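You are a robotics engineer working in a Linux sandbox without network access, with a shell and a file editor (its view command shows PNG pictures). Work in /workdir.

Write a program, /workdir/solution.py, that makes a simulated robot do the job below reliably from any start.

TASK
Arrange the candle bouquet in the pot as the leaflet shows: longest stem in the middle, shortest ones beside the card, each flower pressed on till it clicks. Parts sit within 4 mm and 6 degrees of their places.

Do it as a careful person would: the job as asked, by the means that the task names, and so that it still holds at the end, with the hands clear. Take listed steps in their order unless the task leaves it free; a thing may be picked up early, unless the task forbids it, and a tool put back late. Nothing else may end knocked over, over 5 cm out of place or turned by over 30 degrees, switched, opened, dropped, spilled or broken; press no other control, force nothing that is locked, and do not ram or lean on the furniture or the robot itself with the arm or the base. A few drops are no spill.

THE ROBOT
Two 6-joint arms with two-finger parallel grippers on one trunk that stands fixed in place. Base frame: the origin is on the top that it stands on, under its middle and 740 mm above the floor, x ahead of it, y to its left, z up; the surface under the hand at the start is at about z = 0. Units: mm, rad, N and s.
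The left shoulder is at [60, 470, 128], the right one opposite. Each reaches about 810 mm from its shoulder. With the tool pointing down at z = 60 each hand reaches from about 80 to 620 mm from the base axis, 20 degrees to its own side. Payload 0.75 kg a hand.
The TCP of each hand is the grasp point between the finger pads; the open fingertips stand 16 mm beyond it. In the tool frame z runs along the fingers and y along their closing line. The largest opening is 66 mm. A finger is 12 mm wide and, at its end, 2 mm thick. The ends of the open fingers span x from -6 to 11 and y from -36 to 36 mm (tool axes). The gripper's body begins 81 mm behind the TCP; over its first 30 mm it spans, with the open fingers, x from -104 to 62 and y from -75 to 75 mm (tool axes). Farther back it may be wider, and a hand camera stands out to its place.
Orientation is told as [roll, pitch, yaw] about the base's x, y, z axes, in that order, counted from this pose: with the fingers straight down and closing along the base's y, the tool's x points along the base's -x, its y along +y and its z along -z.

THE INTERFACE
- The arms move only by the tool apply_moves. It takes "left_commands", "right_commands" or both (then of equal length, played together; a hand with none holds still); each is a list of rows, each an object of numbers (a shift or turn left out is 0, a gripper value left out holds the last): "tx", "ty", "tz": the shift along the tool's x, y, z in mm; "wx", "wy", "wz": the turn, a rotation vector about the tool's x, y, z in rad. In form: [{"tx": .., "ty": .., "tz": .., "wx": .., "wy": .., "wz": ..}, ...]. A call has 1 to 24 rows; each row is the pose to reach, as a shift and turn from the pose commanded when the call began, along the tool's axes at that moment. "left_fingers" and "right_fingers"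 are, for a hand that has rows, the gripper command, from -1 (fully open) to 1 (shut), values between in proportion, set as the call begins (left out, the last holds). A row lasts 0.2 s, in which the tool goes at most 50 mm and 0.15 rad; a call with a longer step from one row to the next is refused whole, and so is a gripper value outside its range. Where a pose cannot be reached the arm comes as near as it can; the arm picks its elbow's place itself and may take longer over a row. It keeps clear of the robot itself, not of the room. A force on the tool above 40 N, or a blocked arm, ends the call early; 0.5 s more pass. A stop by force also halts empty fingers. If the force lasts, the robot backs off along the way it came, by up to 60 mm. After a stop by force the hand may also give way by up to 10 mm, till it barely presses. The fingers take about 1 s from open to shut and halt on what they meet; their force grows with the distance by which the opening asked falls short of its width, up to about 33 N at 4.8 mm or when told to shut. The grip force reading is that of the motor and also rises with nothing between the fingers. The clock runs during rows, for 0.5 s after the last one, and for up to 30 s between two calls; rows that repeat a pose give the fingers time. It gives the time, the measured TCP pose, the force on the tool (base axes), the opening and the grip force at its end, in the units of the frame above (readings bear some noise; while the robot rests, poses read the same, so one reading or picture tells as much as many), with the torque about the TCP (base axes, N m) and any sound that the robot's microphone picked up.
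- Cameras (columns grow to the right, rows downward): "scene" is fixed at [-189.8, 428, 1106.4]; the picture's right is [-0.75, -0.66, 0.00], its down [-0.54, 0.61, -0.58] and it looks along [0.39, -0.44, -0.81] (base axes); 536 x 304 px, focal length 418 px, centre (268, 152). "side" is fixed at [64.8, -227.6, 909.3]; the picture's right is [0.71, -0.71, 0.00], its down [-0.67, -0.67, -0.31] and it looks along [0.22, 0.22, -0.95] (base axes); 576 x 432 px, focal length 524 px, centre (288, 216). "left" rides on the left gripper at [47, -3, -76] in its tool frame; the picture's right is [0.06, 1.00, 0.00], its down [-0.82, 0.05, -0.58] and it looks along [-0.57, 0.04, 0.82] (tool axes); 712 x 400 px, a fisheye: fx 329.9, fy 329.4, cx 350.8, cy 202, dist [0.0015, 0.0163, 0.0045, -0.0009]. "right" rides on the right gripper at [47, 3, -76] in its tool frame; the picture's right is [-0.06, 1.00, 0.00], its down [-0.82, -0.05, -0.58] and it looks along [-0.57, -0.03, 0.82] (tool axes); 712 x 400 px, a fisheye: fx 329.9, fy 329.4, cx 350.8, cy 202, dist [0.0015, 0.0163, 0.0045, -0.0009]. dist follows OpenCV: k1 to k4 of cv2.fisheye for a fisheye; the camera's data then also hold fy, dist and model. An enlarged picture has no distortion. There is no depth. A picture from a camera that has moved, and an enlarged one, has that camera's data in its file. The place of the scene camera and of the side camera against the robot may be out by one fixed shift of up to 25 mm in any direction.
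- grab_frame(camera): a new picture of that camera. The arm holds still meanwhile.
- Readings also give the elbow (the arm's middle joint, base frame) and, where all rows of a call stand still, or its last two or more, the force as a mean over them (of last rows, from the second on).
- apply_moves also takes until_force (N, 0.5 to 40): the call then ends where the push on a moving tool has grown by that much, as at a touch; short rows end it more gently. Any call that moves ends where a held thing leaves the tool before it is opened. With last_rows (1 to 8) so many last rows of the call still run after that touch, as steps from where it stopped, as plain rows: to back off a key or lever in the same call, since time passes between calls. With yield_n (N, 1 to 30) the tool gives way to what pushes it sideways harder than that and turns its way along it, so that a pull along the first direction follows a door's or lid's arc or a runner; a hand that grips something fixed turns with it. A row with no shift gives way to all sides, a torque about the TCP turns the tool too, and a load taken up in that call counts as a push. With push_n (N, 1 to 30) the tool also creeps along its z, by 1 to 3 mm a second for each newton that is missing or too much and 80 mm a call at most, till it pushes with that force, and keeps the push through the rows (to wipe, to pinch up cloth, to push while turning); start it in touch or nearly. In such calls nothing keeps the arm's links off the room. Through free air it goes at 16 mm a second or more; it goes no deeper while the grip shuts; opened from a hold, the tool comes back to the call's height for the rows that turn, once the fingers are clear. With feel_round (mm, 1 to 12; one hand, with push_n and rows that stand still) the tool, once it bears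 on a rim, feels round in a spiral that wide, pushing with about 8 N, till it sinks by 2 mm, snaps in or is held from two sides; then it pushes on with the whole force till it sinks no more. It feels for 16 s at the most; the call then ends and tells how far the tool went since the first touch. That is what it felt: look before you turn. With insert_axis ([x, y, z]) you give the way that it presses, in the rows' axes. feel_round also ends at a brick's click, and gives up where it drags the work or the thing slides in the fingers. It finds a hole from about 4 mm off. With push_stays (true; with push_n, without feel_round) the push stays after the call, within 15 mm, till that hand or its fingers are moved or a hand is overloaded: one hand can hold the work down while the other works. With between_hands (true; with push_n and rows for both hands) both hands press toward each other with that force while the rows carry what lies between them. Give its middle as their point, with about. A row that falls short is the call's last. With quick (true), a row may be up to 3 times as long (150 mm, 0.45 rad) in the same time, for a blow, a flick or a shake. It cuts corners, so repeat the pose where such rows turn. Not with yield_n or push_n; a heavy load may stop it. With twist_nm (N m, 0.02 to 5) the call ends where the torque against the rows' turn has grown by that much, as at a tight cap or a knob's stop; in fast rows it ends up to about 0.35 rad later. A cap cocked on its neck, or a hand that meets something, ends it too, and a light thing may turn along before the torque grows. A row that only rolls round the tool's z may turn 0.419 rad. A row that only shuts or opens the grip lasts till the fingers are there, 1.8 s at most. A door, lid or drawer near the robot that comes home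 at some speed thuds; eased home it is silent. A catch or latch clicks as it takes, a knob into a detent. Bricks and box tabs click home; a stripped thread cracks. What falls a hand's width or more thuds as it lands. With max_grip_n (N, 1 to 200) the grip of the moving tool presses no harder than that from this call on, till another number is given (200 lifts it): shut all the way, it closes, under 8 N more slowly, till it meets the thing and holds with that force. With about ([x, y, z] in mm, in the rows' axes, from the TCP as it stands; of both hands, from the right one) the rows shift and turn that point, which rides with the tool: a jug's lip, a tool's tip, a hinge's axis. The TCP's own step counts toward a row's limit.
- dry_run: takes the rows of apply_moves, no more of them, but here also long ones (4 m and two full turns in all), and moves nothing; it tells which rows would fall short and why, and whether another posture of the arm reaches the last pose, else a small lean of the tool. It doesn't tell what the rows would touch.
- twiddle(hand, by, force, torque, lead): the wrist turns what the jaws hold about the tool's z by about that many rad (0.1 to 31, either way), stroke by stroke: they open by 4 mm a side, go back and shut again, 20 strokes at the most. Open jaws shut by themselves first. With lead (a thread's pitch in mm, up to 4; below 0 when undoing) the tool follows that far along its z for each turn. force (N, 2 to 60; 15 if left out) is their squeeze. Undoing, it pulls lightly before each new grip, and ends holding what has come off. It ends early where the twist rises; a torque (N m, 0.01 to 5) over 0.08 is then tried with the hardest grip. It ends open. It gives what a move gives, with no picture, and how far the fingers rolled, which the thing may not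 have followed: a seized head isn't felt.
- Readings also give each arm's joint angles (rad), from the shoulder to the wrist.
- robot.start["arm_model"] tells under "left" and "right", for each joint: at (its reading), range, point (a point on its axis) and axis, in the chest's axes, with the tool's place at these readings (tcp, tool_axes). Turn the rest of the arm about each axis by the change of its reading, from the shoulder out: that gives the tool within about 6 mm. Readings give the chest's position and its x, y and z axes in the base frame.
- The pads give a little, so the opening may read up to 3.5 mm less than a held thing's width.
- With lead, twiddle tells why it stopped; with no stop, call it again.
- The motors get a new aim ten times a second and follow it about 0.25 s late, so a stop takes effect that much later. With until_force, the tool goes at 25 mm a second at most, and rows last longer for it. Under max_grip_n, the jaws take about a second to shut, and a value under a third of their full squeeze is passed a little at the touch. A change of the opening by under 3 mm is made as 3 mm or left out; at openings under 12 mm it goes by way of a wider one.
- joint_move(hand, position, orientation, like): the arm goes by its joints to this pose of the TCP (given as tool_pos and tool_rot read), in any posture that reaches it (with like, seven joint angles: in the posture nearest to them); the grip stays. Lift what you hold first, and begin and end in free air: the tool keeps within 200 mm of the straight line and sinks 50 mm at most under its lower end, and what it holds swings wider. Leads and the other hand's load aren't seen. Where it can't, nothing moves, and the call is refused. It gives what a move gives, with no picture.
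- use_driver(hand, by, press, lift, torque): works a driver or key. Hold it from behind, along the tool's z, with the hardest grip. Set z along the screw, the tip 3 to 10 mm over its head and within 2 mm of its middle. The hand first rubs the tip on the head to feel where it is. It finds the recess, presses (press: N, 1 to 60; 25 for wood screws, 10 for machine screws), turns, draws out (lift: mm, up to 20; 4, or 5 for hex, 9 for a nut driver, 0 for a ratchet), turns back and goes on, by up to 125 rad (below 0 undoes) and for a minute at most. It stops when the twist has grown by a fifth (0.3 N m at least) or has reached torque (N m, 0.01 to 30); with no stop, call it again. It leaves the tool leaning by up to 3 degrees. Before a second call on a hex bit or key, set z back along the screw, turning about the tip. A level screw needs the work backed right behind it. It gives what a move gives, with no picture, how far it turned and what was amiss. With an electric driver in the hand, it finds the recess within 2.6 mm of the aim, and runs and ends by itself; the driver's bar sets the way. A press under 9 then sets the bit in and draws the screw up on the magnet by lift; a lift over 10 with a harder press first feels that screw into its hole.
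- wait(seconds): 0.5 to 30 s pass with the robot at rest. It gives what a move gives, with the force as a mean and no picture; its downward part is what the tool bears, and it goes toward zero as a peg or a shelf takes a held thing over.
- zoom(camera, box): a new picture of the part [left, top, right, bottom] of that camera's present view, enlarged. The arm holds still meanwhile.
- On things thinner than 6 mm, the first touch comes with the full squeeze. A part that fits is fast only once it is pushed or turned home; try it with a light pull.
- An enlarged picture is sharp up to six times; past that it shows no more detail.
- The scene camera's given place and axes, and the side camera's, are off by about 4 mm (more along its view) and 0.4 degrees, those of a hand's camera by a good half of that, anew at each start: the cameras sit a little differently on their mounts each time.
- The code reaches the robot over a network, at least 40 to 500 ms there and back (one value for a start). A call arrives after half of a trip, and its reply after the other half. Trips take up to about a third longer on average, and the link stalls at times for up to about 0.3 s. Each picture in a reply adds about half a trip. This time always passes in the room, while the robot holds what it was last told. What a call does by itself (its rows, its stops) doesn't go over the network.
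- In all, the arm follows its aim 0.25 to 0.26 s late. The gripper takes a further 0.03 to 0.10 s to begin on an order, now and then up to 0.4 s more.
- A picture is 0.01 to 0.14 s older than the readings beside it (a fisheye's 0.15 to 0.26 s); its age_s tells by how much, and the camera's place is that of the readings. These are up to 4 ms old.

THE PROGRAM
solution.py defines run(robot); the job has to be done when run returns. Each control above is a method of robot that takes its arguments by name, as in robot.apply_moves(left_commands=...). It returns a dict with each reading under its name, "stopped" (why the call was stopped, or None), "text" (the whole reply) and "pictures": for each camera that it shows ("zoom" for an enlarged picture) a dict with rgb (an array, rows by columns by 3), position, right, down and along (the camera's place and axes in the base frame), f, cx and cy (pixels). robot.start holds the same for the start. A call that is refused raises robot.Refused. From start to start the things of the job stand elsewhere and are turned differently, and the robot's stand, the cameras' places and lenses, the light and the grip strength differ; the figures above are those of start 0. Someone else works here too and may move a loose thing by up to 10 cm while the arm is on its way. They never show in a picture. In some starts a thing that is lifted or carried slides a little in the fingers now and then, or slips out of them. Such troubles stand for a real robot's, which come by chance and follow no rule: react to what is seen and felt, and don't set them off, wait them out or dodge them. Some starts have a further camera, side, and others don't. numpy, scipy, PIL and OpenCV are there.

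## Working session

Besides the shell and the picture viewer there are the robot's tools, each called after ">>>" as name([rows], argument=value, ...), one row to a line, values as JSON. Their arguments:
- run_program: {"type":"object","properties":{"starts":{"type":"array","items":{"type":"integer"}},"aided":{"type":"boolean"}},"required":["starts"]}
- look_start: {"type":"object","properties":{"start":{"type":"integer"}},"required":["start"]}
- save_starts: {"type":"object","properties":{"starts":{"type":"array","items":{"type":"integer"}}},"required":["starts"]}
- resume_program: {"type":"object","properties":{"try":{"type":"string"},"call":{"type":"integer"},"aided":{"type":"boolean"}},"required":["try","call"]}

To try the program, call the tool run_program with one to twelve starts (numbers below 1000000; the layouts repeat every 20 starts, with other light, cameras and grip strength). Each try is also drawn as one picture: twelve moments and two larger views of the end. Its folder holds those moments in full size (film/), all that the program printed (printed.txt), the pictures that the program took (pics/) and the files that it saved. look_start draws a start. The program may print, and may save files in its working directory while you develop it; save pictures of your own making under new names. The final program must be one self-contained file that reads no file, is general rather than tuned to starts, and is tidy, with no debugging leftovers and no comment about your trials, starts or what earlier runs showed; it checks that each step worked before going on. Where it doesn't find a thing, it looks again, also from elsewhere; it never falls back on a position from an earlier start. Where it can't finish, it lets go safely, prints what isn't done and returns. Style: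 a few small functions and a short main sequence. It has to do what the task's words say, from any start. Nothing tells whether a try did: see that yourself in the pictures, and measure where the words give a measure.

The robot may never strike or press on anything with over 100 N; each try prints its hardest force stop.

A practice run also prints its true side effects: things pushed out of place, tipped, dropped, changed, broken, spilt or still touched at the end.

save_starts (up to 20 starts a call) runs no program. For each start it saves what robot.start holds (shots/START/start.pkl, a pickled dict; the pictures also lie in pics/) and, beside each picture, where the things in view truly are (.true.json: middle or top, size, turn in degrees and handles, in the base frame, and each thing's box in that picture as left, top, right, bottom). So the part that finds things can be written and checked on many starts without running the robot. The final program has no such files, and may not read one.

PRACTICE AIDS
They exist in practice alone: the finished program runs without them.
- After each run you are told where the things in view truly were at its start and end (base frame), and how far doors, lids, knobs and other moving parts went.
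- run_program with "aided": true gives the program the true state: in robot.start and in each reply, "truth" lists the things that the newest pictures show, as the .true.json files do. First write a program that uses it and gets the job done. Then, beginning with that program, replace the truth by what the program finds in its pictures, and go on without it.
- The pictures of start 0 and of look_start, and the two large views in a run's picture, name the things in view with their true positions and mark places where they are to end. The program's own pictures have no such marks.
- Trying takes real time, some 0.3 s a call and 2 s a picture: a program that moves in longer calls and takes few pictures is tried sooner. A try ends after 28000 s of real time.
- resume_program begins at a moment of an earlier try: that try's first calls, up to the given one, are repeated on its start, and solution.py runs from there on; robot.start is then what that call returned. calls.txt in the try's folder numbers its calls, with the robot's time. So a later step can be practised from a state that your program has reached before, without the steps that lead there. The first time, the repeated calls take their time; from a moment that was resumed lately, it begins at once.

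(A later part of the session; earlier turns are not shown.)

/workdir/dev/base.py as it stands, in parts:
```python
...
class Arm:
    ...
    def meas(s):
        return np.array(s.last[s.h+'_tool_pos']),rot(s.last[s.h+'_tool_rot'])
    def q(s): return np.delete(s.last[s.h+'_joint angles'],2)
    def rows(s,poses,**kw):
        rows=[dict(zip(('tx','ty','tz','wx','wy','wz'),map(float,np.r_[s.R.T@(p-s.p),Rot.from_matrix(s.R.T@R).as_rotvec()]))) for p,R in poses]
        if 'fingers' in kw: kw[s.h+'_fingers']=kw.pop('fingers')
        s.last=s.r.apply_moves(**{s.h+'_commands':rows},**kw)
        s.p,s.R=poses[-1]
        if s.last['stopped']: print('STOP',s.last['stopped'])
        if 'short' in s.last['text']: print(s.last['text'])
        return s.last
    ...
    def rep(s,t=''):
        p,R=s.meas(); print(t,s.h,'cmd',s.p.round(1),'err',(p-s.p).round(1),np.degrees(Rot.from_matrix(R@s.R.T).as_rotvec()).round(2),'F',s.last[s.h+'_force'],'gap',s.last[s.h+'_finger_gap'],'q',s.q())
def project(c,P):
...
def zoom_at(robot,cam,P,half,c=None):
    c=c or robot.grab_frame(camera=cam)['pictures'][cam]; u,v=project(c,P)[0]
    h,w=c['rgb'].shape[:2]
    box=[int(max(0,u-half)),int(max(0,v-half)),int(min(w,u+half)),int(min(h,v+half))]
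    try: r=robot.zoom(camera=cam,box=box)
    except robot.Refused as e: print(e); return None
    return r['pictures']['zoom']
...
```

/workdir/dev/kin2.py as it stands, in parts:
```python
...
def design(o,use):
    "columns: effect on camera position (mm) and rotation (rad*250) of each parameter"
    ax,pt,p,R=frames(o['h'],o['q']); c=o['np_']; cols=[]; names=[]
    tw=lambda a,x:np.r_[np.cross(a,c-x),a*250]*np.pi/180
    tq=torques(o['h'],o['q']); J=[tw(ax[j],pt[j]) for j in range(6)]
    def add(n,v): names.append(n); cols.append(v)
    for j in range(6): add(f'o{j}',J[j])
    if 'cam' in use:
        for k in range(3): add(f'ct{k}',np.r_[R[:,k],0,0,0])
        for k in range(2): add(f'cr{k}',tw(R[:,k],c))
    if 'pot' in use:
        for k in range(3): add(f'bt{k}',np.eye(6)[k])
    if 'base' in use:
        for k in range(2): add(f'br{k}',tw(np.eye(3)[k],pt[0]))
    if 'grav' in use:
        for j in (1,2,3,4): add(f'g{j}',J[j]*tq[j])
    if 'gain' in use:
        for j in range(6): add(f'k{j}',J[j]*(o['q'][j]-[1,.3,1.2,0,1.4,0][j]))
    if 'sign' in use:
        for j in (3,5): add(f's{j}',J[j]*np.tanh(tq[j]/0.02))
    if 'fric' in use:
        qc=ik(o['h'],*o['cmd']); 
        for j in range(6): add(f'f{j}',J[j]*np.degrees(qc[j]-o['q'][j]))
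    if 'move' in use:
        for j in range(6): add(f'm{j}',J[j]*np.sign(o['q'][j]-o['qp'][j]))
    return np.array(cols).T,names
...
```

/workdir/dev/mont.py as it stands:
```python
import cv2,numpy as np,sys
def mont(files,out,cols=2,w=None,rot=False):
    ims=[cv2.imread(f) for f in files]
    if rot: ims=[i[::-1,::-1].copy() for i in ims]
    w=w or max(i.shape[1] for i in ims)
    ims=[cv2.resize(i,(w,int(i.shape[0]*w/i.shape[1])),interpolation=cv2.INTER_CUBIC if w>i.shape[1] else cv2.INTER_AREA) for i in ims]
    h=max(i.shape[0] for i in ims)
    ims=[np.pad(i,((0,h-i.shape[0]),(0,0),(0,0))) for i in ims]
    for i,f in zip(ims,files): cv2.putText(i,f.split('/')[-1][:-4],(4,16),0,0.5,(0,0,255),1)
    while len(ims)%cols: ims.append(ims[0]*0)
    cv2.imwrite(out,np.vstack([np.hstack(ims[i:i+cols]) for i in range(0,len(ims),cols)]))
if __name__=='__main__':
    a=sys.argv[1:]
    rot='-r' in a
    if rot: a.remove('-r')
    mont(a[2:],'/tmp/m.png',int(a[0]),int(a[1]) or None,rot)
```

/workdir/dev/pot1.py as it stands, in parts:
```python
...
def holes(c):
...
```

```bash
cd /workdir; cat > dev/lib.py <<'EOF'
import numpy as np, cv2, pickle
from scipy.spatial.transform import Rotation
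np.set_printoptions(suppress=True,linewidth=200,precision=2)
def shift(x=0,y=0,z=0):
    v=np.stack(np.broadcast_arrays(x,y,z),-1); T=np.tile(np.eye(4),v.shape[:-1]+(1,1)); T[...,:3,3]=v; return T
def _turn(a,i,j):
    T=np.tile(np.eye(4),np.shape(a)+(1,1)); T[...,i,i]=T[...,j,j]=np.cos(a); T[...,j,i]=np.sin(a); T[...,i,j]=-np.sin(a); return T
def rx(a): return _turn(a,1,2)
def ry(a): return _turn(a,2,0)
def rz(a): return _turn(a,0,1)
def twist(v):
    T=shift(*v[:3]); T[:3,:3]=cv2.Rodrigues(np.array(v[3:6],float))[0]; return T
def untwist(T): return np.r_[T[:3,3],Rotation.from_matrix(T[:3,:3]).as_rotvec()]
inv=np.linalg.inv
def carry(T,P): return np.asarray(P,float)@np.swapaxes(T[...,:3,:3],-1,-2)+T[...,None,:3,3]
def unit(v): v=np.asarray(v,float); return v/np.linalg.norm(v,axis=-1,keepdims=True)
SIDE={'left':-1,'right':1}
LO=np.array([-3.0,-1.75,0.3,-3.0,0.2,-3.0]); HI=np.array([3.0,1.2,3.05,3.0,2.17,3.0])
def links(s,q):
    q=np.moveaxis(q,-1,0)
    upper=shift(60,-470*s,128)@rz(s*q[0])@ry(q[1]); fore=upper@shift(60,0,300)@ry(q[2])
    wrist=fore@shift(0,0,300)@rz(s*q[3]); return upper,fore,wrist,wrist@ry(q[4])@rz(s*q[5])@shift(0,0,199.8)
def forward(s,q): return links(s,q)[3]
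def inverse(s,T):
    W=T[...,:3,3]-199.8*T[...,:3,2]-[60,-470*s,128]; az=np.arctan2(W[...,1],W[...,0]); r=np.hypot(W[...,0],W[...,1]); a=np.hypot(60,300)
    c=((W*W).sum(-1)-a*a-9e4)/(600*a); e=np.arccos(np.clip(c,-1,1)); up=np.arctan2(r,W[...,2])-np.arctan2(300*np.sin(e),a+300*np.cos(e))
    M=ry(-up-e)@rz(-az)@T; b=np.arctan2(60,300)
    return np.stack([s*az,up-b,e+b,s*np.arctan2(M[...,1,2],M[...,0,2]),np.arccos(np.clip(M[...,2,2],-1,1)),s*np.arctan2(M[...,2,1],-M[...,2,0])],-1)
def ok(q): return ((q>LO)&(q<HI)).all(-1)
def droop(s,q):
    "weight torque of the hand about the two wrist joints, N m"
    _,_,w,t=links(s,q); arm=t[...,:3,2]*0.095-t[...,:3,0]*0.008; m=np.cross(arm,[0,0,-8.8]); d=np.zeros(np.shape(q))
    d[...,3]=s*(m*w[...,:3,2]).sum(-1); d[...,4]=(m*w[...,:3,1]).sum(-1); return d
def tool_at(p,az,tilt,roll=0): return shift(*np.moveaxis(np.asarray(p,float),-1,0))@rz(az)@ry(np.pi-tilt)@rz(roll)
def reading(r,h):
    T=shift(*r[h+'_tool_pos']); T[:3,:3]=Rotation.from_euler('xyz',r[h+'_tool_rot']).as_matrix()@np.diag([-1.,1,-1]); return T
def lens(c):
    T=shift(*c['position']); T[:3,:3]=np.c_[c['right'],c['down'],c['along']]; return T
SAG=np.array([0,16,6,0,2,0])/1e3; BAND=np.array([3,13,5,3.5,3.5,3.5])/1e3
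SIG=np.r_[np.radians([1,1,1,3,3,3]),6,6,6,np.radians([.4,.4]),2,2,2,np.radians([.3,.3,.3])]
class Arm:
    def __init__(s,robot,h):
        s.r=robot; s.h=h; s.s=SIDE[h]; s.last=robot.start; s.cal=np.zeros(17); s.cmd=s.q()-SAG; s.bias=np.zeros(6)
        c=robot.start['pictures'].get(h); s.mount=inv(reading(robot.start,h))@lens(c) if c else None
    def q(s): return inverse(s.s,reading(s.last,s.h))
    def bend(s,q,cal): return cal[:6]+droop(s.s,q)*(np.radians(.6)+np.r_[0,0,0,cal[9:11],0])
    def pose(s,q=None,cal=None):
        q=s.q() if q is None else q; cal=s.cal if cal is None else cal
        return shift(*cal[6:9])@forward(s.s,q+s.bend(q,cal))
    def eye(s,q=None,cal=None):
        cal=s.cal if cal is None else cal
        return s.pose(q,cal)@shift(*cal[11:14])@s.mount@twist(np.r_[0,0,0,cal[14:17]])
    def solve(s,T):
        q=inverse(s.s,shift(*-s.cal[6:9])@T); return q-s.bend(q-s.cal[:6],s.cal)
    def send(s,qs,**kw):
        T0=inv(forward(s.s,s.cmd)); rows=[dict(zip(('tx','ty','tz','wx','wy','wz'),untwist(T0@forward(s.s,q)).tolist())) for q in qs]
        if 'gap' in kw: kw[s.h+'_fingers']=1-kw.pop('gap')/33
        s.last=s.r.apply_moves(**{s.h+'_commands':rows},**kw); s.cmd=qs[-1]
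        if s.last['stopped']: print('STOP',s.last['stopped'])
        return s.last
    def run(s,way,step=40,hold=0,**kw):
        qs=[]; a=s.cmd
        for b in way:
            T=forward(s.s,np.linspace(a,b,9)); D=inv(T[:-1])@T[1:]
            n=int(np.ceil(8*max(np.linalg.norm(D[:,:3,3],axis=1).max()/step,Rotation.from_matrix(D[:,:3,:3]).magnitude().max()/(step*.003),1e-6)))
            qs+=list(np.linspace(a,b,n+1)[1:]); a=b
        qs+=[a]*hold
        for i in range(0,len(qs),24):
            if s.send(qs[i:i+24],**kw)['stopped']: break
        return s.last
    def line(s,T,step=20,n=4,**kw):
        q0=s.q(); A=s.pose(q0); v=untwist(inv(A)@T); Q=np.array([s.solve(A@twist(v*t)) for t in np.linspace(0,1,n+1)])
        assert ok(Q).all(),Q
        return s.run(Q[1:]+s.lead(Q[-1]-Q[-2],n),step,**kw)
    def lead(s,dq,n=1): return s.bias-SAG+BAND*np.clip(dq*n/BAND,-1,1)
    def settle(s,T,back,tries=3,tol=.7):
        q=s.solve(T); dq=q-s.solve(shift(*back)@T); dq=np.sign(dq)*np.maximum(np.abs(dq),2.5*BAND); assert ok(q),q
        for i in range(tries):
            s.run([q-dq-SAG+s.bias,q+s.lead(dq)],step=8,hold=2); e=q-s.q(); d=s.pose()[:3,3]-T[:3,3]
            print('  settle',s.h,(e*1e3).round(1),d.round(1))
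            if np.linalg.norm(d)<tol: break
            s.bias=s.bias+e*.8
    def anchor(s,q):
        T=forward(s.s,q); s.last=s.r.joint_move(hand=s.h,position=T[:3,3].tolist(),orientation=Rotation.from_matrix(T[:3,:3]@np.diag([-1.,1,-1])).as_euler('xyz').tolist(),like=np.insert(q,2,0).tolist()); s.cmd=q
    def grip(s,gap,n=6,**kw): return s.send([s.cmd]*n,gap=gap,**kw)
    def zoom(s,P,half):
        p=carry(inv(s.eye()),[P])[0]; r=np.hypot(*p[:2]); t=np.arctan2(r,p[2]); t*=1+.0015*t*t+.0163*t**4+.0045*t**6; u,v=np.array([350.8,202])+329.7*t*p[:2]/r
        u=np.clip(u,half,712-half); v=np.clip(v,half,400-half)
        r=s.r.zoom(camera=s.h,box=[int(u-half),int(v-half),int(u-half)+2*half,int(v-half)+2*half]); s.truth=r.get('truth'); return r['pictures']['zoom']
    def look_q(s,P,az,elev,dist,off=.3,roll=0):
        T=tool_at([0,0,0],az,np.pi/2-elev,roll); d=T[:3,2].copy(); T=T@ry(off); T[:3,3]=np.array(P)-dist*d-T[:3,:3]@s.mount[:3,3]; return s.solve(T)
    def rep(s,t=''):
        print(t,s.h,'at',s.pose()[:3,3].round(1),'F',s.last[s.h+'_force'],'gap',s.last[s.h+'_finger_gap'],s.last[s.h+'_gripper_force'],'t',s.last['time_s'])
def find(truth,name,near=None):
    L=[t for t in truth if name in t['name']]
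    return min(L,key=lambda t:0 if near is None else np.linalg.norm(np.array(t['centre'][:2])-near[:2])) if L else None
def show(t): return None if t is None else (t['centre'],t['yaw'],t['tilt'],t['foot_top_z'])
EOF
cat > /tmp/cal3.py <<'EOF'
exec(open('/workdir/dev/lib.py').read())
from scipy.optimize import least_squares
for n,pot in((3,[355,-20,75]),(5,[385,36,75])):
    O=pickle.load(open(f'runs/005_start{n}/poses.pkl','rb')); st=pickle.load(open(f'shots/{n}/start.pkl','rb'))
    rob=type('r',(),{'start':st})
    for h in SIDE:
        a=Arm(rob,h); Q=[o for o in O if o['h']==h]
        def H(p,R): T=shift(*p); T[:3,:3]=R; return T
        def errs(cal):
            out=[]
            for o in Q:
                q=inverse(a.s,H(*o['meas'])); nom=H(o['np_'],o['nR']); seen=H(o['cp'],o['cR'])
                A=a.eye(q,cal)@inv(forward(a.s,q)@a.mount)@nom@inv(seen)
                out.append(np.r_[carry(A,[pot])[0]-pot,np.degrees(untwist(A)[3:])])
            return np.array(out)
        r=least_squares(lambda x:np.r_[(errs(x*SIG)/[.7,.7,.7,.2,.2,.2]).ravel(),x],np.zeros(17))
        print(n,h,errs(r.x*SIG).std(0),errs(r.x*SIG).mean(0)); print(np.round(r.x*SIG,5).tolist())
EOF
python3 /tmp/cal3.py
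```

```text
3 left [0.77 0.54 0.74 0.23 0.18 0.21] [-0.   -0.   -0.   -0.04  0.06  0.  ]
[-0.009, 0.00191, 0.00305, 0.02689, 0.00977, -0.00562, 4.47181, 3.61146, 2.41428, -0.00122, 0.0022, 0.59334, 0.17581, 0.08445, -0.00086, -0.00031, -0.00024]
3 right [0.8  0.67 0.8  0.22 0.26 0.4 ] [ 0.01 -0.   -0.    0.01  0.02  0.  ]
[0.0197, -0.001, 0.00422, -0.06911, -0.05174, -0.03063, -10.23534, 3.16924, 3.68913, 0.00749, 0.00175, -0.03921, 1.09014, 3.94686, -0.00711, 0.00262, 0.00101]
5 left [0.55 0.57 0.61 0.17 0.12 0.21] [ 0.01  0.   -0.    0.    0.01 -0.01]
[-0.02167, 0.00198, -0.00711, 0.0401, -0.02101, 0.03422, -9.43185, -0.31249, 0.4585, 0.00162, 0.00065, 2.76976, 0.64936, 0.56963, 0.00231, 0.00077, -0.00019]
5 right [1.   0.92 2.51 0.36 0.23 0.61] [-0. -0. -0. -0. -0. -0.]
[0.02203, -0.00701, 0.01393, -0.04322, -0.02177, 0.00892, 1.57018, 1.16577, 5.32821, 0.01377, -0.00069, -2.24163, 0.02199, 4.37441, -0.00443, 0.0029, 0.00211]
```

```bash
cd /workdir; python3 - <<'EOF'
s=open('dev/lib.py').read()
s=s.replace("LO=np.array([-3.0,-1.75,0.3,-3.0,0.2,-3.0])","LO=np.array([-3.0,-1.75,0.3,-3.0,-1.8,-3.0])")
s=s.replace("def inverse(s,T):","def inverse(s,T,near=np.zeros(6)):")
s=s.replace("    return np.stack([s*az,up-b","    q=np.stack([s*az,up-b")
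s=s.replace("def ok(q)","""    f=q*[1,1,1,1,-1,1]-np.pi*np.sign(q)*[0,0,0,1,0,1]; w=[0,0,0,1,1,.9]
    return np.where(((w*(f-near)**2).sum(-1)<(w*(q-near)**2).sum(-1))[...,None],f,q)
def ok(q)""")
s=s.replace("def q(s): return inverse(s.s,reading(s.last,s.h))","def q(s): return inverse(s.s,reading(s.last,s.h),np.delete(s.last[s.h+'_joint angles'],2))")
s=s.replace("""    def solve(s,T):
        q=inverse(s.s,shift(*-s.cal[6:9])@T)""","""    def solve(s,T,near=None):
        q=inverse(s.s,shift(*-s.cal[6:9])@T,s.cmd if near is None else near)""")
s=s.replace("@s.mount[:3,3]; return s.solve(T)","@s.mount[:3,3]; return s.solve(T,np.zeros(6))")
s+='''
CAL3={'left':[-0.009, 0.00191, 0.00305, 0.02689, 0.00977, -0.00562, 4.47181, 3.61146, 2.41428, -0.00122, 0.0022, 0.59334, 0.17581, 0.08445, -0.00086, -0.00031, -0.00024],
'right':[0.0197, -0.001, 0.00422, -0.06911, -0.05174, -0.03063, -10.23534, 3.16924, 3.68913, 0.00749, 0.00175, -0.03921, 1.09014, 3.94686, -0.00711, 0.00262, 0.00101]}
D=np.radians
'''
open('dev/lib.py','w').write(s)
EOF
cat > /tmp/t.py <<'EOF'
exec(open('/workdir/dev/lib.py').read())
for nm,p in (('block',[288,196,75]),('pot',[359,-20,160]),('pot low',[359,-20,120])):
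  for az in (-110,-80,-50,-20):
    for tilt in (30,45,60,75):
        q=inverse(-1,tool_at(p,D(az),D(tilt))); print(nm,az,tilt,q,ok(q))
EOF
python3 /tmp/t.py
```

```text
block -110 30 [ 0.6   0.05  2.15  0.66  0.91 -1.72] True
block -110 45 [ 0.47  0.1   2.22  0.99  0.99 -2.09] True
block -110 60 [ 0.37  0.21  2.26 -1.9  -1.16  0.75] True
block -110 75 [ 0.31  0.36  2.27 -1.74 -1.36  0.52] True
block -80 30 [ 0.69 -0.08  2.31  0.62  0.59 -1.17] True
block -80 45 [ 0.59 -0.08  2.45 -1.84 -0.56  1.25] True
block -80 60 [ 0.48  0.01  2.57 -1.32 -0.79  0.65] True
block -80 75 [ 0.41  0.19  2.62 -1.09 -1.14  0.3 ] True
block -50 30 [ 0.88 -0.13  2.37 -0.01  0.38  0.01] True
block -50 45 [ 0.88 -0.17  2.55  0.18 -0.03 -0.18] True
block -50 60 [ 0.88 -0.1   2.7   0.01 -0.51 -0.01] True
block -50 75 [ 0.88  0.12  2.79  0.01 -1.08 -0.  ] True
block -20 30 [ 1.06 -0.07  2.3  -0.62  0.59  1.18] True
block -20 45 [ 1.17 -0.08  2.45  1.85 -0.57 -1.24] True
block -20 60 [ 1.28  0.01  2.56  1.33 -0.79 -0.65] True
block -20 75 [ 1.35  0.19  2.62  1.1  -1.15 -0.3 ] True
pot -110 30 [ 0.87  0.59  1.01  0.47  1.29 -1.12] True
pot -110 45 [ 0.8   0.53  1.23  0.78  1.12 -1.38] True
pot -110 60 [ 0.74  0.52  1.38  1.14  1.07 -1.69] True
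pot -110 75 [ 0.7   0.57  1.48 -1.66 -1.14  1.16] True
pot -80 30 [ 0.95  0.45  1.25  0.26  0.98 -0.55] True
pot -80 45 [ 0.91  0.35  1.52  0.59  0.64 -0.86] True
pot -80 60 [ 0.87  0.31  1.72  1.32  0.46 -1.58] True
pot -80 75 [ 0.85  0.35  1.86 -1.07 -0.62  0.82] True
pot -50 30 [ 1.05  0.43  1.29 -0.11  0.91  0.23] True
pot -50 45 [ 1.07  0.31  1.57 -0.3   0.5   0.4 ] True
pot -50 60 [ 1.09  0.27  1.79 -1.33  0.19  1.44] True
pot -50 75 [ 1.1   0.31  1.93  0.52 -0.45 -0.42] True
pot -20 30 [ 1.15  0.52  1.14 -0.41  1.14  0.91] True
pot -20 45 [ 1.21  0.44  1.38 -0.75  0.9   1.21] True
pot -20 60 [ 1.26  0.42  1.56 -1.22  0.82  1.65] True
pot -20 75 [ 1.3   0.46  1.68  1.47 -0.91 -1.06] True
pot low -110 30 [ 0.87  0.61  1.12  0.49  1.18 -1.18] True
pot low -110 45 [ 0.8   0.57  1.3   0.83  1.05 -1.47] True
pot low -110 60 [ 0.74  0.58  1.43  1.2   1.03 -1.8 ] True
pot low -110 75 [ 0.7   0.63  1.51 -1.61 -1.14  1.05] True
pot low -80 30 [ 0.95  0.48  1.34  0.29  0.86 -0.59] True
pot low -80 45 [ 0.91  0.39  1.59  0.7   0.54 -0.98] True
pot low -80 60 [ 0.87  0.38  1.77 -1.59 -0.45  1.31] True
pot low -80 75 [ 0.85  0.43  1.88 -0.94 -0.68  0.66] True
pot low -50 30 [ 1.05  0.46  1.38 -0.13  0.8   0.25] True
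pot low -50 45 [ 1.07  0.36  1.64 -0.38  0.39  0.49] True
pot low -50 60 [ 1.09  0.34  1.83  1.21 -0.2  -1.09] True
pot low -50 75 [ 1.1   0.39  1.95  0.43 -0.55 -0.31] True
pot low -20 30 [ 1.15  0.54  1.23 -0.43  1.03  0.96] True
pot low -20 45 [ 1.21  0.48  1.45 -0.82  0.82  1.32] True
pot low -20 60 [ 1.26  0.48  1.61 -1.32  0.79  1.8 ] True
pot low -20 75 [ 1.3   0.53  1.7   1.39 -0.93 -0.93] True
```

```bash
cd /workdir; cat dev/lib.py > solution.py; cat >> solution.py <<'EOF'
def run(robot):
    import os
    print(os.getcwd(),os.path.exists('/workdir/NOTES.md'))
    L,R=Arm(robot,'left'),Arm(robot,'right')
    for a in(L,R): a.cal=np.array(CAL3[a.h])
    near=np.array([.6,0,2,1,.6,-1.5])
    R.anchor(R.look_q([359,-20,100],D(50),D(30),200)-SAG)
    stem=find(robot.start['truth'],'long flower'); print(show(stem))
    P=np.array([288,196,70.]); G=tool_at(P,D(-80),D(45))@shift(-3.7,0,-3)
    L.anchor(L.solve(shift(0,0,120)@G@shift(0,0,-60),near)-SAG); L.grip(26,2)
    L.line(G@shift(0,0,-60)); L.settle(G@shift(0,0,-30),-20*G[:3,2]); L.zoom(P,70); R.zoom(P,34)
    L.settle(G,-20*G[:3,2],tries=1); L.zoom(P,100); R.zoom(P,34); print(show(find(R.truth,'long flower')))
    L.grip(0); L.rep('closed'); L.zoom(P,100); R.zoom(P,34); print(show(find(R.truth,'long flower')))
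    G=L.pose(); foot=inv(G)@shift(288,196,6)
    L.line(shift(0,0,45)@G,step=6,hold=2); L.rep('lifted'); L.zoom((L.pose()@foot)[:3,3]+[0,0,25],110); R.zoom(P+[0,0,20],34); print(show(find(R.truth,'long flower')))
    L.line(shift(0,0,150)@G)
    H=np.array([359,-19.8,75]); T=shift(*H)@inv(foot)
    L.run([L.solve(shift(0,0,80)@T)-SAG]); L.line(shift(0,0,30)@T)
    L.settle(shift(0,0,8)@T,[0,0,20]); L.zoom(H,40); R.zoom(H,34); R.zoom(H+[0,0,70],150);print(show(find(R.truth,'long flower')))
    L.rep('hover')
EOF
```

```text
(no output)
```

>>> run_program(starts=[3], aided=true)

```text
start 3: the program ran to its end; ended at 37 s after 27 calls; force stops 0; side effects: fb stem0 is still touched; picture: runs/008_start3/film.png
truly, at the start (base frame, mm): terracotta pot middle [355.0, -20.0, 38.0], turned -87.0 degrees; long flower stem middle [288.0, 196.0, 86.0], turned -69.0 degrees; medium flower stem middle [309.0, 142.0, 67.0], turned -69.0 degrees; medium flower stem middle [233.0, 172.0, 67.0], turned -69.0 degrees; short flower stem middle [253.0, 120.0, 48.0], turned -69.0 degrees; short flower stem middle [177.0, 150.0, 48.0], turned -69.0 degrees; greeting pick middle [197.0, 98.0, 38.0], turned -69.0 degrees; pink peony candle middle [359.0, -159.0, 20.0], turned -134.0 degrees; purple tulip candle middle [227.0, -81.0, 17.0], turned 168.0 degrees; purple tulip candle middle [261.0, -229.0, 17.0], turned 69.0 degrees; yellow rose candle middle [157.0, -96.0, 19.0], turned -111.0 degrees; yellow rose candle middle [71.0, -99.0, 19.0], turned -24.0 degrees; stem block middle [243.0, 146.0, 14.0], turned -69.0 degrees; leaflet middle [602.0, -126.0, 133.0], turned -90.0 degrees; brass-footed wick middle [230.0, 325.0, 45.0], turned -90.0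 degrees; yellow wax layer middle [320.0, 340.0, 8.0], turned -90.0 degrees
truly, at the end (base frame, mm): terracotta pot middle [355.0, -20.0, 38.0], turned -87.0 degrees; long flower stem middle [359.0, -19.0, 163.0], turned -69.0 degrees; medium flower stem middle [309.0, 141.0, 67.0], turned -69.0 degrees; medium flower stem middle [233.0, 172.0, 67.0], turned -69.0 degrees; short flower stem middle [253.0, 120.0, 48.0], turned -69.0 degrees; short flower stem middle [177.0, 150.0, 48.0], turned -69.0 degrees; greeting pick middle [197.0, 98.0, 38.0], turned -69.0 degrees; pink peony candle middle [359.0, -159.0, 20.0], turned -134.0 degrees; purple tulip candle middle [227.0, -81.0, 17.0], turned 168.0 degrees; purple tulip candle middle [261.0, -229.0, 17.0], turned 69.0 degrees; yellow rose candle middle [157.0, -96.0, 19.0], turned -111.0 degrees; yellow rose candle middle [71.0, -99.0, 19.0], turned -24.0 degrees; stem block middle [243.0, 146.0, 14.0], turned -69.0 degrees; leaflet middle [602.0, -126.0, 133.0], turned -90.0 degrees; yellow wax layer middle [320.0, 340.0, 8.0], turned -90.0 degrees; pink wax layer middle [405.0, 340.0, 7.0], turned -90.0 degrees
/workdir/runs/008_start3 True
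([288.0, 196.0, 86.0], -69.0, 2, [6.0, 166.0])
  settle left [ -3.8   3.4  -3.   15.4   6.3 -15.3] [-1.2  1.2 -1.3]
  settle left [  3.   -1.6  -2.3 -13.6   1.5  20.3] [ 0.9  0.2 -0.2]
  settle left [-4.4 -1.7  0.5  2.7  1.8 -7.6] [-0.8 -0.7 -0.6]
  settle left [ 1.9  3.  -2.5 -5.8  2.1  6.9] [0.6 0.6 0.6]
([288.0, 196.0, 86.0], -69.0, 2, [6.0, 166.0])
closed left at [288.8 195.5  75.2] F [-4.0, 5.1, 1.7] gap 5.8 30.2 t 19.1
([285.0, 195.0, 86.0], -69.0, 3, [5.0, 166.0])
lifted left at [287.3 195.1 122.6] F [0.4, -1.1, -5.7] gap 5.8 30.1 t 22.4
([285.0, 194.0, 133.0], -70.0, 2, [53.0, 214.0])
  settle left [ 1.9 -6.5 11.4  7.8 -9.7 -7. ] [ 1.5 -0.5 -0.4]
  settle left [  0.7  -2.4  -1.2 -12.5  -0.8   8.7] [-0.6 -0.5 -1.2]
  settle left [ -0.4   2.4  -0.7  14.5  -2.7 -13.1] [ 0.1  1.3 -0.1]
([359.0, -19.0, 163.0], -69.0, 2, [83.0, 244.0])
hover left at [359.9 -19.  152.1] F [0.3, 0.3, 2.4] gap 5.8 30.3 t 36.9
```

```bash
cd /workdir; python3 dev/mont.py -r 4 400 runs/008_start3/pics/*zoom.png; cat runs/008_start3/calls.txt | tr '\n' ';'
```

```text
1 2.2 s joint_move;2 4.5 s joint_move;3 6.1 s apply_moves;4 8.3 s apply_moves;5 10.1 s apply_moves;6 12.3 s apply_moves;7 14.5 s apply_moves;8 14.6 s zoom;9 14.7 s zoom;10 16.6 s apply_moves;11 16.7 s zoom;12 16.8 s zoom;13 19.1 s apply_moves;14 19.2 s zoom;15 19.3 s zoom;16 22.4 s apply_moves;17 22.5 s zoom;18 22.6 s zoom;19 24.9 s apply_moves;20 26.9 s apply_moves;21 28.5 s apply_moves;22 30.9 s apply_moves;23 33.9 s apply_moves;24 36.9 s apply_moves;25 37.0 s zoom;26 37.1 s zoom;27 37.2 s zoom;
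```

View /tmp/m.png

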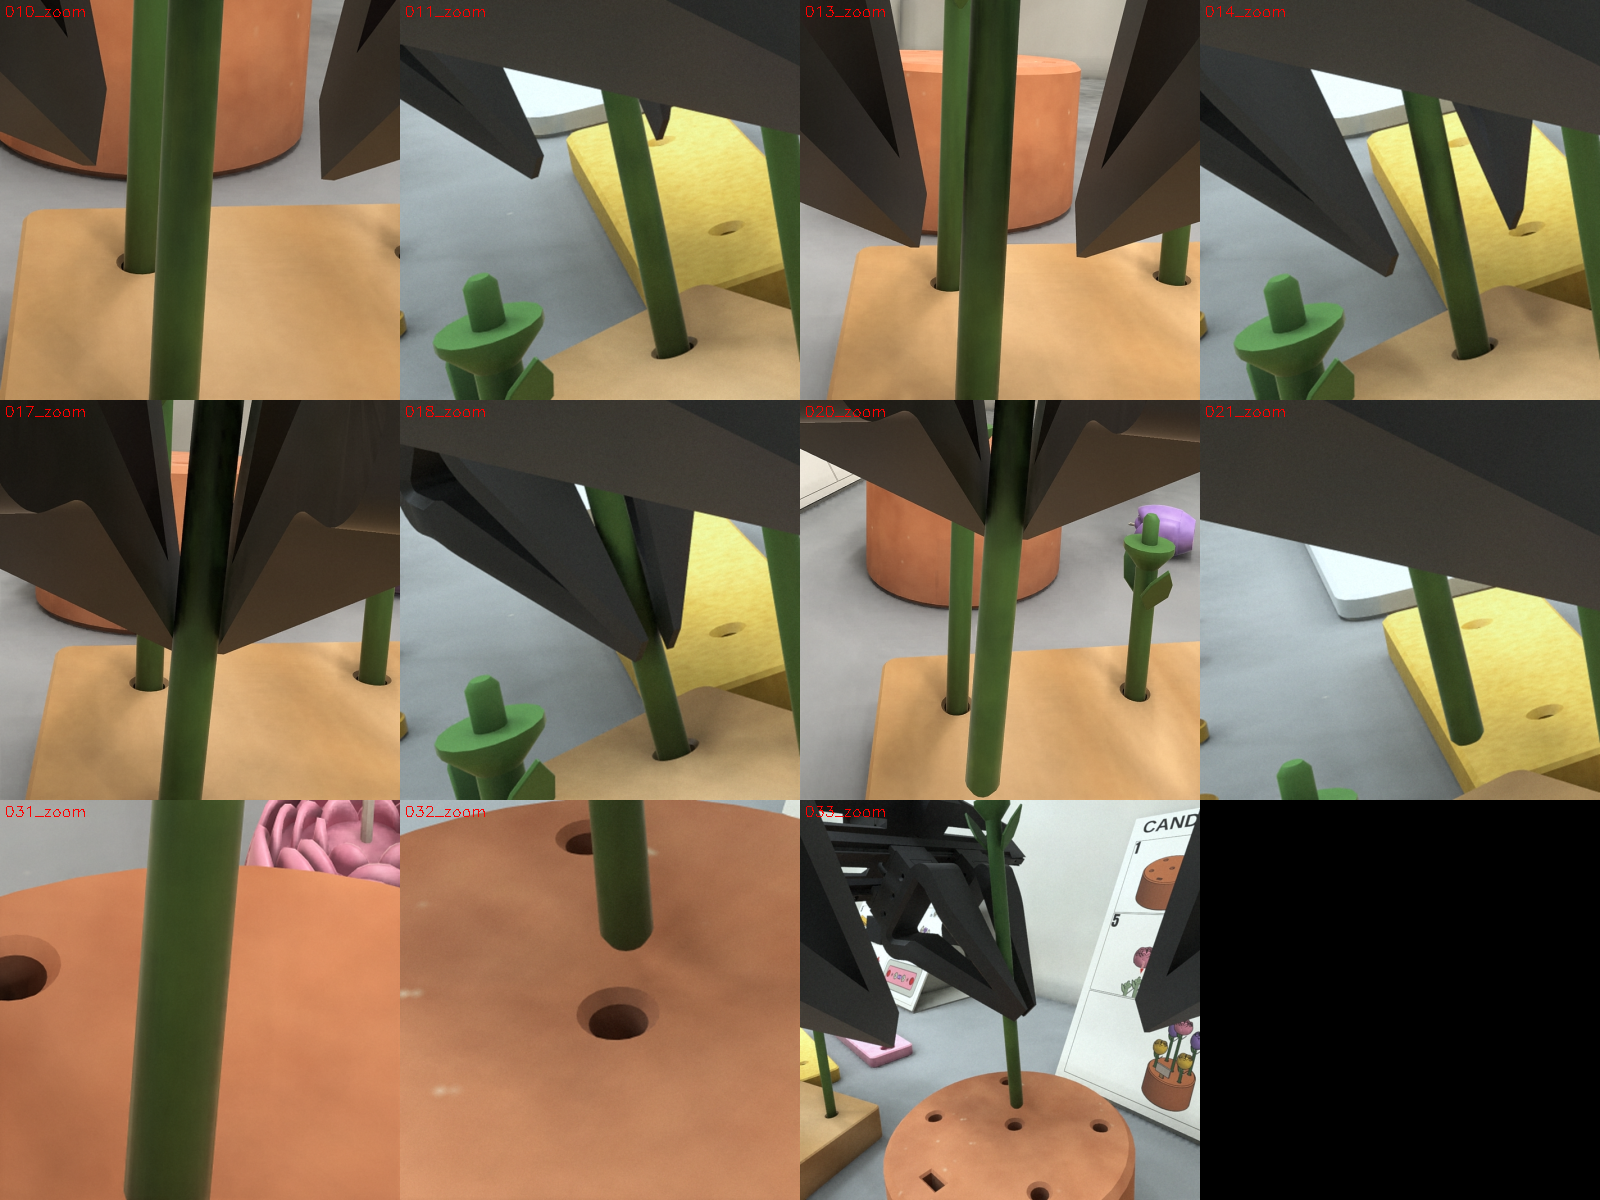

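```bash
cd /workdir; cat dev/lib.py > solution.py; cat >> solution.py <<'EOF'
def stem(L,R,name,xy,H,az,off,feel):
    near=np.array([.6,0,2,1,.6,-1.5])
    P=np.r_[xy,62.]; G=tool_at(P,D(az),D(45))@shift(-3.7,0,-3)
    L.anchor(L.solve(shift(0,0,140)@G@shift(0,0,-40),near)-SAG); L.grip(26,2)
    L.line(G@shift(0,0,-30)); L.settle(G,-20*G[:3,2],tries=1)
    L.grip(0); L.rep('closed')
    G=L.pose(); foot=inv(G)@shift(*xy,6)
    L.line(shift(0,0,45)@G,step=6); L.line(shift(0,0,150)@G)
    H=np.array(H); T=shift(*(H+off))@inv(foot)
    L.run([L.solve(shift(0,0,80)@T)-SAG]); L.line(shift(0,0,30)@T)
    L.settle(shift(0,0,3)@T,[0,0,20],tries=2); R.zoom(H,40);print(show(find(R.truth,name,H))); L.rep('hover')
    if feel:
        ax=forward(L.s,L.cmd)[:3,:3].T@[0,0,-1]
        r=L.send([L.cmd]*2,push_n=8,feel_round=4,insert_axis=ax.tolist()); print(r['text'][:900].split('truth')[0]); L.rep('felt')
        R.zoom(H,40);print(show(find(R.truth,name,H)))
    else:
        for dz in(-6,-14,-22,-30):
            L.line(shift(0,0,dz)@T,step=3,hold=1); L.rep(str(dz)); R.zoom(H,40); print(show(find(R.truth,name,H)))
    L.grip(22,4); R.zoom(H+[0,0,60],140); print('released',show(find(R.truth,name,H)),show(find(R.truth,'pot')))
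    G=L.pose(); L.cmd=L.q()-SAG; L.line(shift(0,0,10)@G@shift(0,0,-45)); L.line(shift(0,0,100)@G@shift(0,0,-80))
def run(robot):
    L,R=Arm(robot,'left'),Arm(robot,'right')
    for a in(L,R): a.cal=np.array(CAL3[a.h])
    R.anchor(R.look_q([359,-20,100],D(50),D(30),200)-SAG)
    stem(L,R,'long',[286,195.5],[359,-19.8,75],-80,[0,0,0],False)
    pot=shift(355,-20,75)@rz(D(-87)); holes=carry(pot,[[-34,32,0],[34,32,0],[-38,-20,0],[38,-20,0]]); print(holes)
    stem(L,R,'medium',[233,172],holes[0],-80,[3,3,0],True)
    R.zoom([359,-20,140],150); t=find(R.truth,'long'); top=t['foot_top_z'][1]; print(show(t))
    L.anchor(L.look_q([359,-20,top],D(-50),D(5),200)-SAG)
    P=np.array([359,-159,17.]); G=tool_at(P,D(60),D(40))@shift(-3.7,0,-5)
    R.anchor(R.solve(shift(0,0,100)@G@shift(0,0,-40))-SAG); R.line(G@shift(0,0,-50),hold=2); R.zoom(P,120); p=find(R.truth,'peony'); print(show(p))
    P[:2]=p['centre'][:2]; G=tool_at(P,D(60),D(40))@shift(-3.7,0,-5)
    R.settle(G,-30*G[:3,2],tries=1); R.zoom(P,190); R.grip(0,max_grip_n=12); R.rep('closed'); R.zoom(P,190); print(show(find(R.truth,'peony')))
    G=R.pose(); sock=inv(G)@shift(P[0],P[1],0); R.line(shift(0,0,top+40)@G)
    H=np.array([359,-19.8,top]); T=shift(*H)@inv(sock)
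    R.line(shift(0,0,40)@T); R.settle(shift(0,0,6)@T,[0,0,20]); R.zoom(H,190); L.zoom(H,70); print(show(find(L.truth,'peony')),show(find(L.truth,'long'))); R.rep('hover')
EOF
```

```text
(no output)
```

>>> run_program(starts=[3], aided=true)

```text
start 3: the program ran to its end; ended at 103 s after 59 calls; force stops 0; side effects: fb bloom0 is still touched; picture: runs/009_start3/film.png
truly, at the start (base frame, mm): terracotta pot middle [355.0, -20.0, 38.0], turned -87.0 degrees; long flower stem middle [288.0, 196.0, 86.0], turned -69.0 degrees; medium flower stem middle [309.0, 142.0, 67.0], turned -69.0 degrees; medium flower stem middle [233.0, 172.0, 67.0], turned -69.0 degrees; short flower stem middle [253.0, 120.0, 48.0], turned -69.0 degrees; short flower stem middle [177.0, 150.0, 48.0], turned -69.0 degrees; greeting pick middle [197.0, 98.0, 38.0], turned -69.0 degrees; pink peony candle middle [359.0, -159.0, 20.0], turned -134.0 degrees; purple tulip candle middle [227.0, -81.0, 17.0], turned 168.0 degrees; purple tulip candle middle [261.0, -229.0, 17.0], turned 69.0 degrees; yellow rose candle middle [157.0, -96.0, 19.0], turned -111.0 degrees; yellow rose candle middle [71.0, -99.0, 19.0], turned -24.0 degrees; stem block middle [243.0, 146.0, 14.0], turned -69.0 degrees; leaflet middle [602.0, -126.0, 133.0], turned -90.0 degrees; brass-footed wick middle [230.0, 325.0, 45.0], turned -90.0 degrees; yellow wax layer middle [320.0, 340.0, 8.0], turned -90.0 degrees
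truly, at the end (base frame, mm): terracotta pot middle [355.0, -20.0, 38.0], turned -87.0 degrees; long flower stem middle [359.0, -20.0, 125.0], turned -73.0 degrees; medium flower stem middle [307.0, 143.0, 67.0], turned -68.0 degrees; medium flower stem middle [385.0, 15.0, 106.0], turned -57.0 degrees; short flower stem middle [251.0, 121.0, 48.0], turned -68.0 degrees; short flower stem middle [174.0, 150.0, 48.0], turned -68.0 degrees; greeting pick middle [196.0, 98.0, 38.0], turned -68.0 degrees; pink peony candle middle [358.0, -19.0, 232.0], turned -134.0 degrees; purple tulip candle middle [227.0, -81.0, 17.0], turned 168.0 degrees; purple tulip candle middle [261.0, -229.0, 17.0], turned 69.0 degrees; yellow rose candle middle [157.0, -96.0, 19.0], turned -111.0 degrees; yellow rose candle middle [71.0, -99.0, 19.0], turned -24.0 degrees; stem block middle [240.0, 147.0, 14.0], turned -68.0 degrees; leaflet middle [602.0, -126.0, 133.0], turned -90.0 degrees; brass-footed wick middle [230.0, 325.0, 45.0], turned -90.0 degrees; yellow wax layer middle [320.0, 340.0, 8.0], turned -90.0 degrees
eleased ([359.0, -20.0, 125.0], -73.0, 0, [45.0, 205.0]) ([355.0, -20.0, 38.0], -87.0, 0, [0.0, 75.0])
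[[385.18  15.63  75.  ]
 [388.74 -52.28  75.  ]
 [333.04  16.9   75.  ]
 [337.02 -58.99  75.  ]]
  settle left [ 2.9 -1.3  2.8  7.4 -2.3 -7.8] [ 0.9 -0.1  0.2]
closed left at [233.6 170.2  67. ] F [-2.8, 4.3, 2.0] gap 3.6 29.6 t 50.5
  settle left [-0.6  2.1  0.2  4.2 -0.6 -2.7] [-0.2  0.1  0.9]
  settle left [ -0.2  -1.8  -2.  -10.4   1.1  12.4] [-0.7 -0.6 -1. ]
([387.0, 21.0, 139.0], -57.0, 3, [77.0, 200.0])
hover left at [388.1  16.3 138.1] F [1.2, -0.9, 2.5] gap 3.4 30.0 t 63.8
STOP stopped in row 2 (left hand): it sank and bears again, or is held from two sides; the commanded pose is now the measured one
time_s: 69.2
left_tool_pos: [382.2, 5.7, 104.3]
left_tool_rot: [0.047, -0.81, -1.445]
left_force: [-0.1, -0.8, 1.4]
left_mean force: [1.08, -1.77, 5.79]
left_ft_torque: [0.11, -0.04, -0.06]
left_finger_gap: 3.4
left_gripper_force: 29.7
left_joint angles: [0.831, 0.396, 0.0, 1.658, 0.864, 0.52, -1.239]
left_elbow: [175.0, 343.9, 381.8]
right_tool_pos: [316.1, -100.0, 169.0]
right_tool_rot: [0.097, -0.693, 0.733]
right_force: [0.8, 2.0, 0.9]
right_mean force: [0.25, 0.62, -0.36]
right_ft_torque: [-0.21, 0.13, -0.05]
right_finger_gap: 66.0
right_gripper_force: 0.1
right_joint angles: [0.998, -0.056, 0.0, 1.998, -0.15, 0.51, 0.335]
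right_elbow: [83.0, -433.8, 431.0]
left joints allow a turn about the tool's z of: [1.745, -4.189]
the left tool went since the first touch: [0.1, -1.9, -9.6]
chest position: [0.2, -0.1, 128.1]
chest axes: [[1.0, 0.0, 0.0], [0.0, 1.0, 0.0], [0.0, 0.0, 1.0]]
stoppe
felt left at [387.2  11.3 105.5] F [-0.1, -0.8, 1.4] gap 3.4 29.7 t 69.2
([386.0, 16.0, 106.0], -57.0, 1, [45.0, 167.0])
released ([385.0, 15.0, 106.0], -57.0, 0, [45.0, 167.0]) ([355.0, -20.0, 38.0], -87.0, 0, [0.0, 75.0])
([359.0, -20.0, 125.0], -73.0, 0, [45.0, 205.0])
([359.0, -159.0, 20.0], -134.0, 0, [0.0, 39.0])
  settle right [-1.6  0.9 -1.2 -1.6  4.1  2. ] [-0.1 -0.2 -0.1]
closed right at [ 359.5 -159.5   22.8] F [-2.7, -2.7, 1.7] gap 43.2 9.7 t 87.5
([358.0, -158.0, 20.0], -134.0, 0, [0.0, 39.0])
  settle right [-1.8 -5.8 -1.2  1.4  4.3  1.7] [-0.   1.2 -3.2]
  settle right [ 4.7  2.  -0.3 -7.1 -3.   5.5] [ 0.8 -1.4  0.6]
  settle right [-1.  -2.5  6.3 -0.1 -6.6  0.5] [-0.3  0.7  0.5]
([358.0, -19.0, 232.0], -134.0, 1, [212.0, 252.0]) ([359.0, -20.0, 125.0], -73.0, 0, [45.0, 205.0])
hover right at [359.2 -19.6 234.3] F [0.8, -0.4, 4.3] gap 43.2 9.5 t 103.0
```

```bash
cd /workdir; python3 dev/mont.py -r 4 400 runs/009_start3/pics/*zoom.png; tail -3 runs/009_start3/calls.txt
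```

```text
57 103.0 s apply_moves
58 103.1 s zoom
59 103.3 s zoom
```

View /tmp/m.png

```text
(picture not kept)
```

```bash
cd /workdir
cat dev/lib.py > solution.py; cat >> solution.py <<'EOF'
def brief(r): return [l for l in r['text'].split('\n') if any(k in l for k in('sound','went','mean','stopped','click','heard'))], [k for k in r if 'sound' in k]
def run(robot):
    L,R=Arm(robot,'left'),Arm(robot,'right')
    st=pickle.load(open('/workdir/shots/3/start.pkl','rb'))
    for a in(L,R): a.cal=np.array(CAL3[a.h]); a.mount=inv(reading(st,a.h))@lens(st['pictures'][a.h])
    H=np.array([359,-19.8,205.]); T=R.pose()
    R.anchor(R.solve(shift(0,0,20)@T)-SAG); R.grip(0,3,max_grip_n=200); R.rep('hard')
    R.settle(shift(2.5,-2,-3)@T,[0,0,20],tries=2); L.zoom(H,70); print(show(find(L.truth,'peony')))
    ax=forward(R.s,R.cmd)[:3,:3].T@[0,0,-1]
    r=R.send([R.cmd]*2,push_n=22,feel_round=4,insert_axis=ax.tolist()); print(brief(r)); R.rep('felt')
    L.zoom(H,70); print(show(find(L.truth,'peony')),show(find(L.truth,'long')))
    R.cmd=R.q(); R.grip(66,5); L.zoom(H,70); print(show(find(L.truth,'peony')),show(find(L.truth,'long')))
    R.line(R.pose()@shift(0,0,-60),hold=2); R.zoom(H,120); L.zoom(H,70); print(show(find(L.truth,'peony')),show(find(L.truth,'long')))
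EOF
```

```text
(no output)
```

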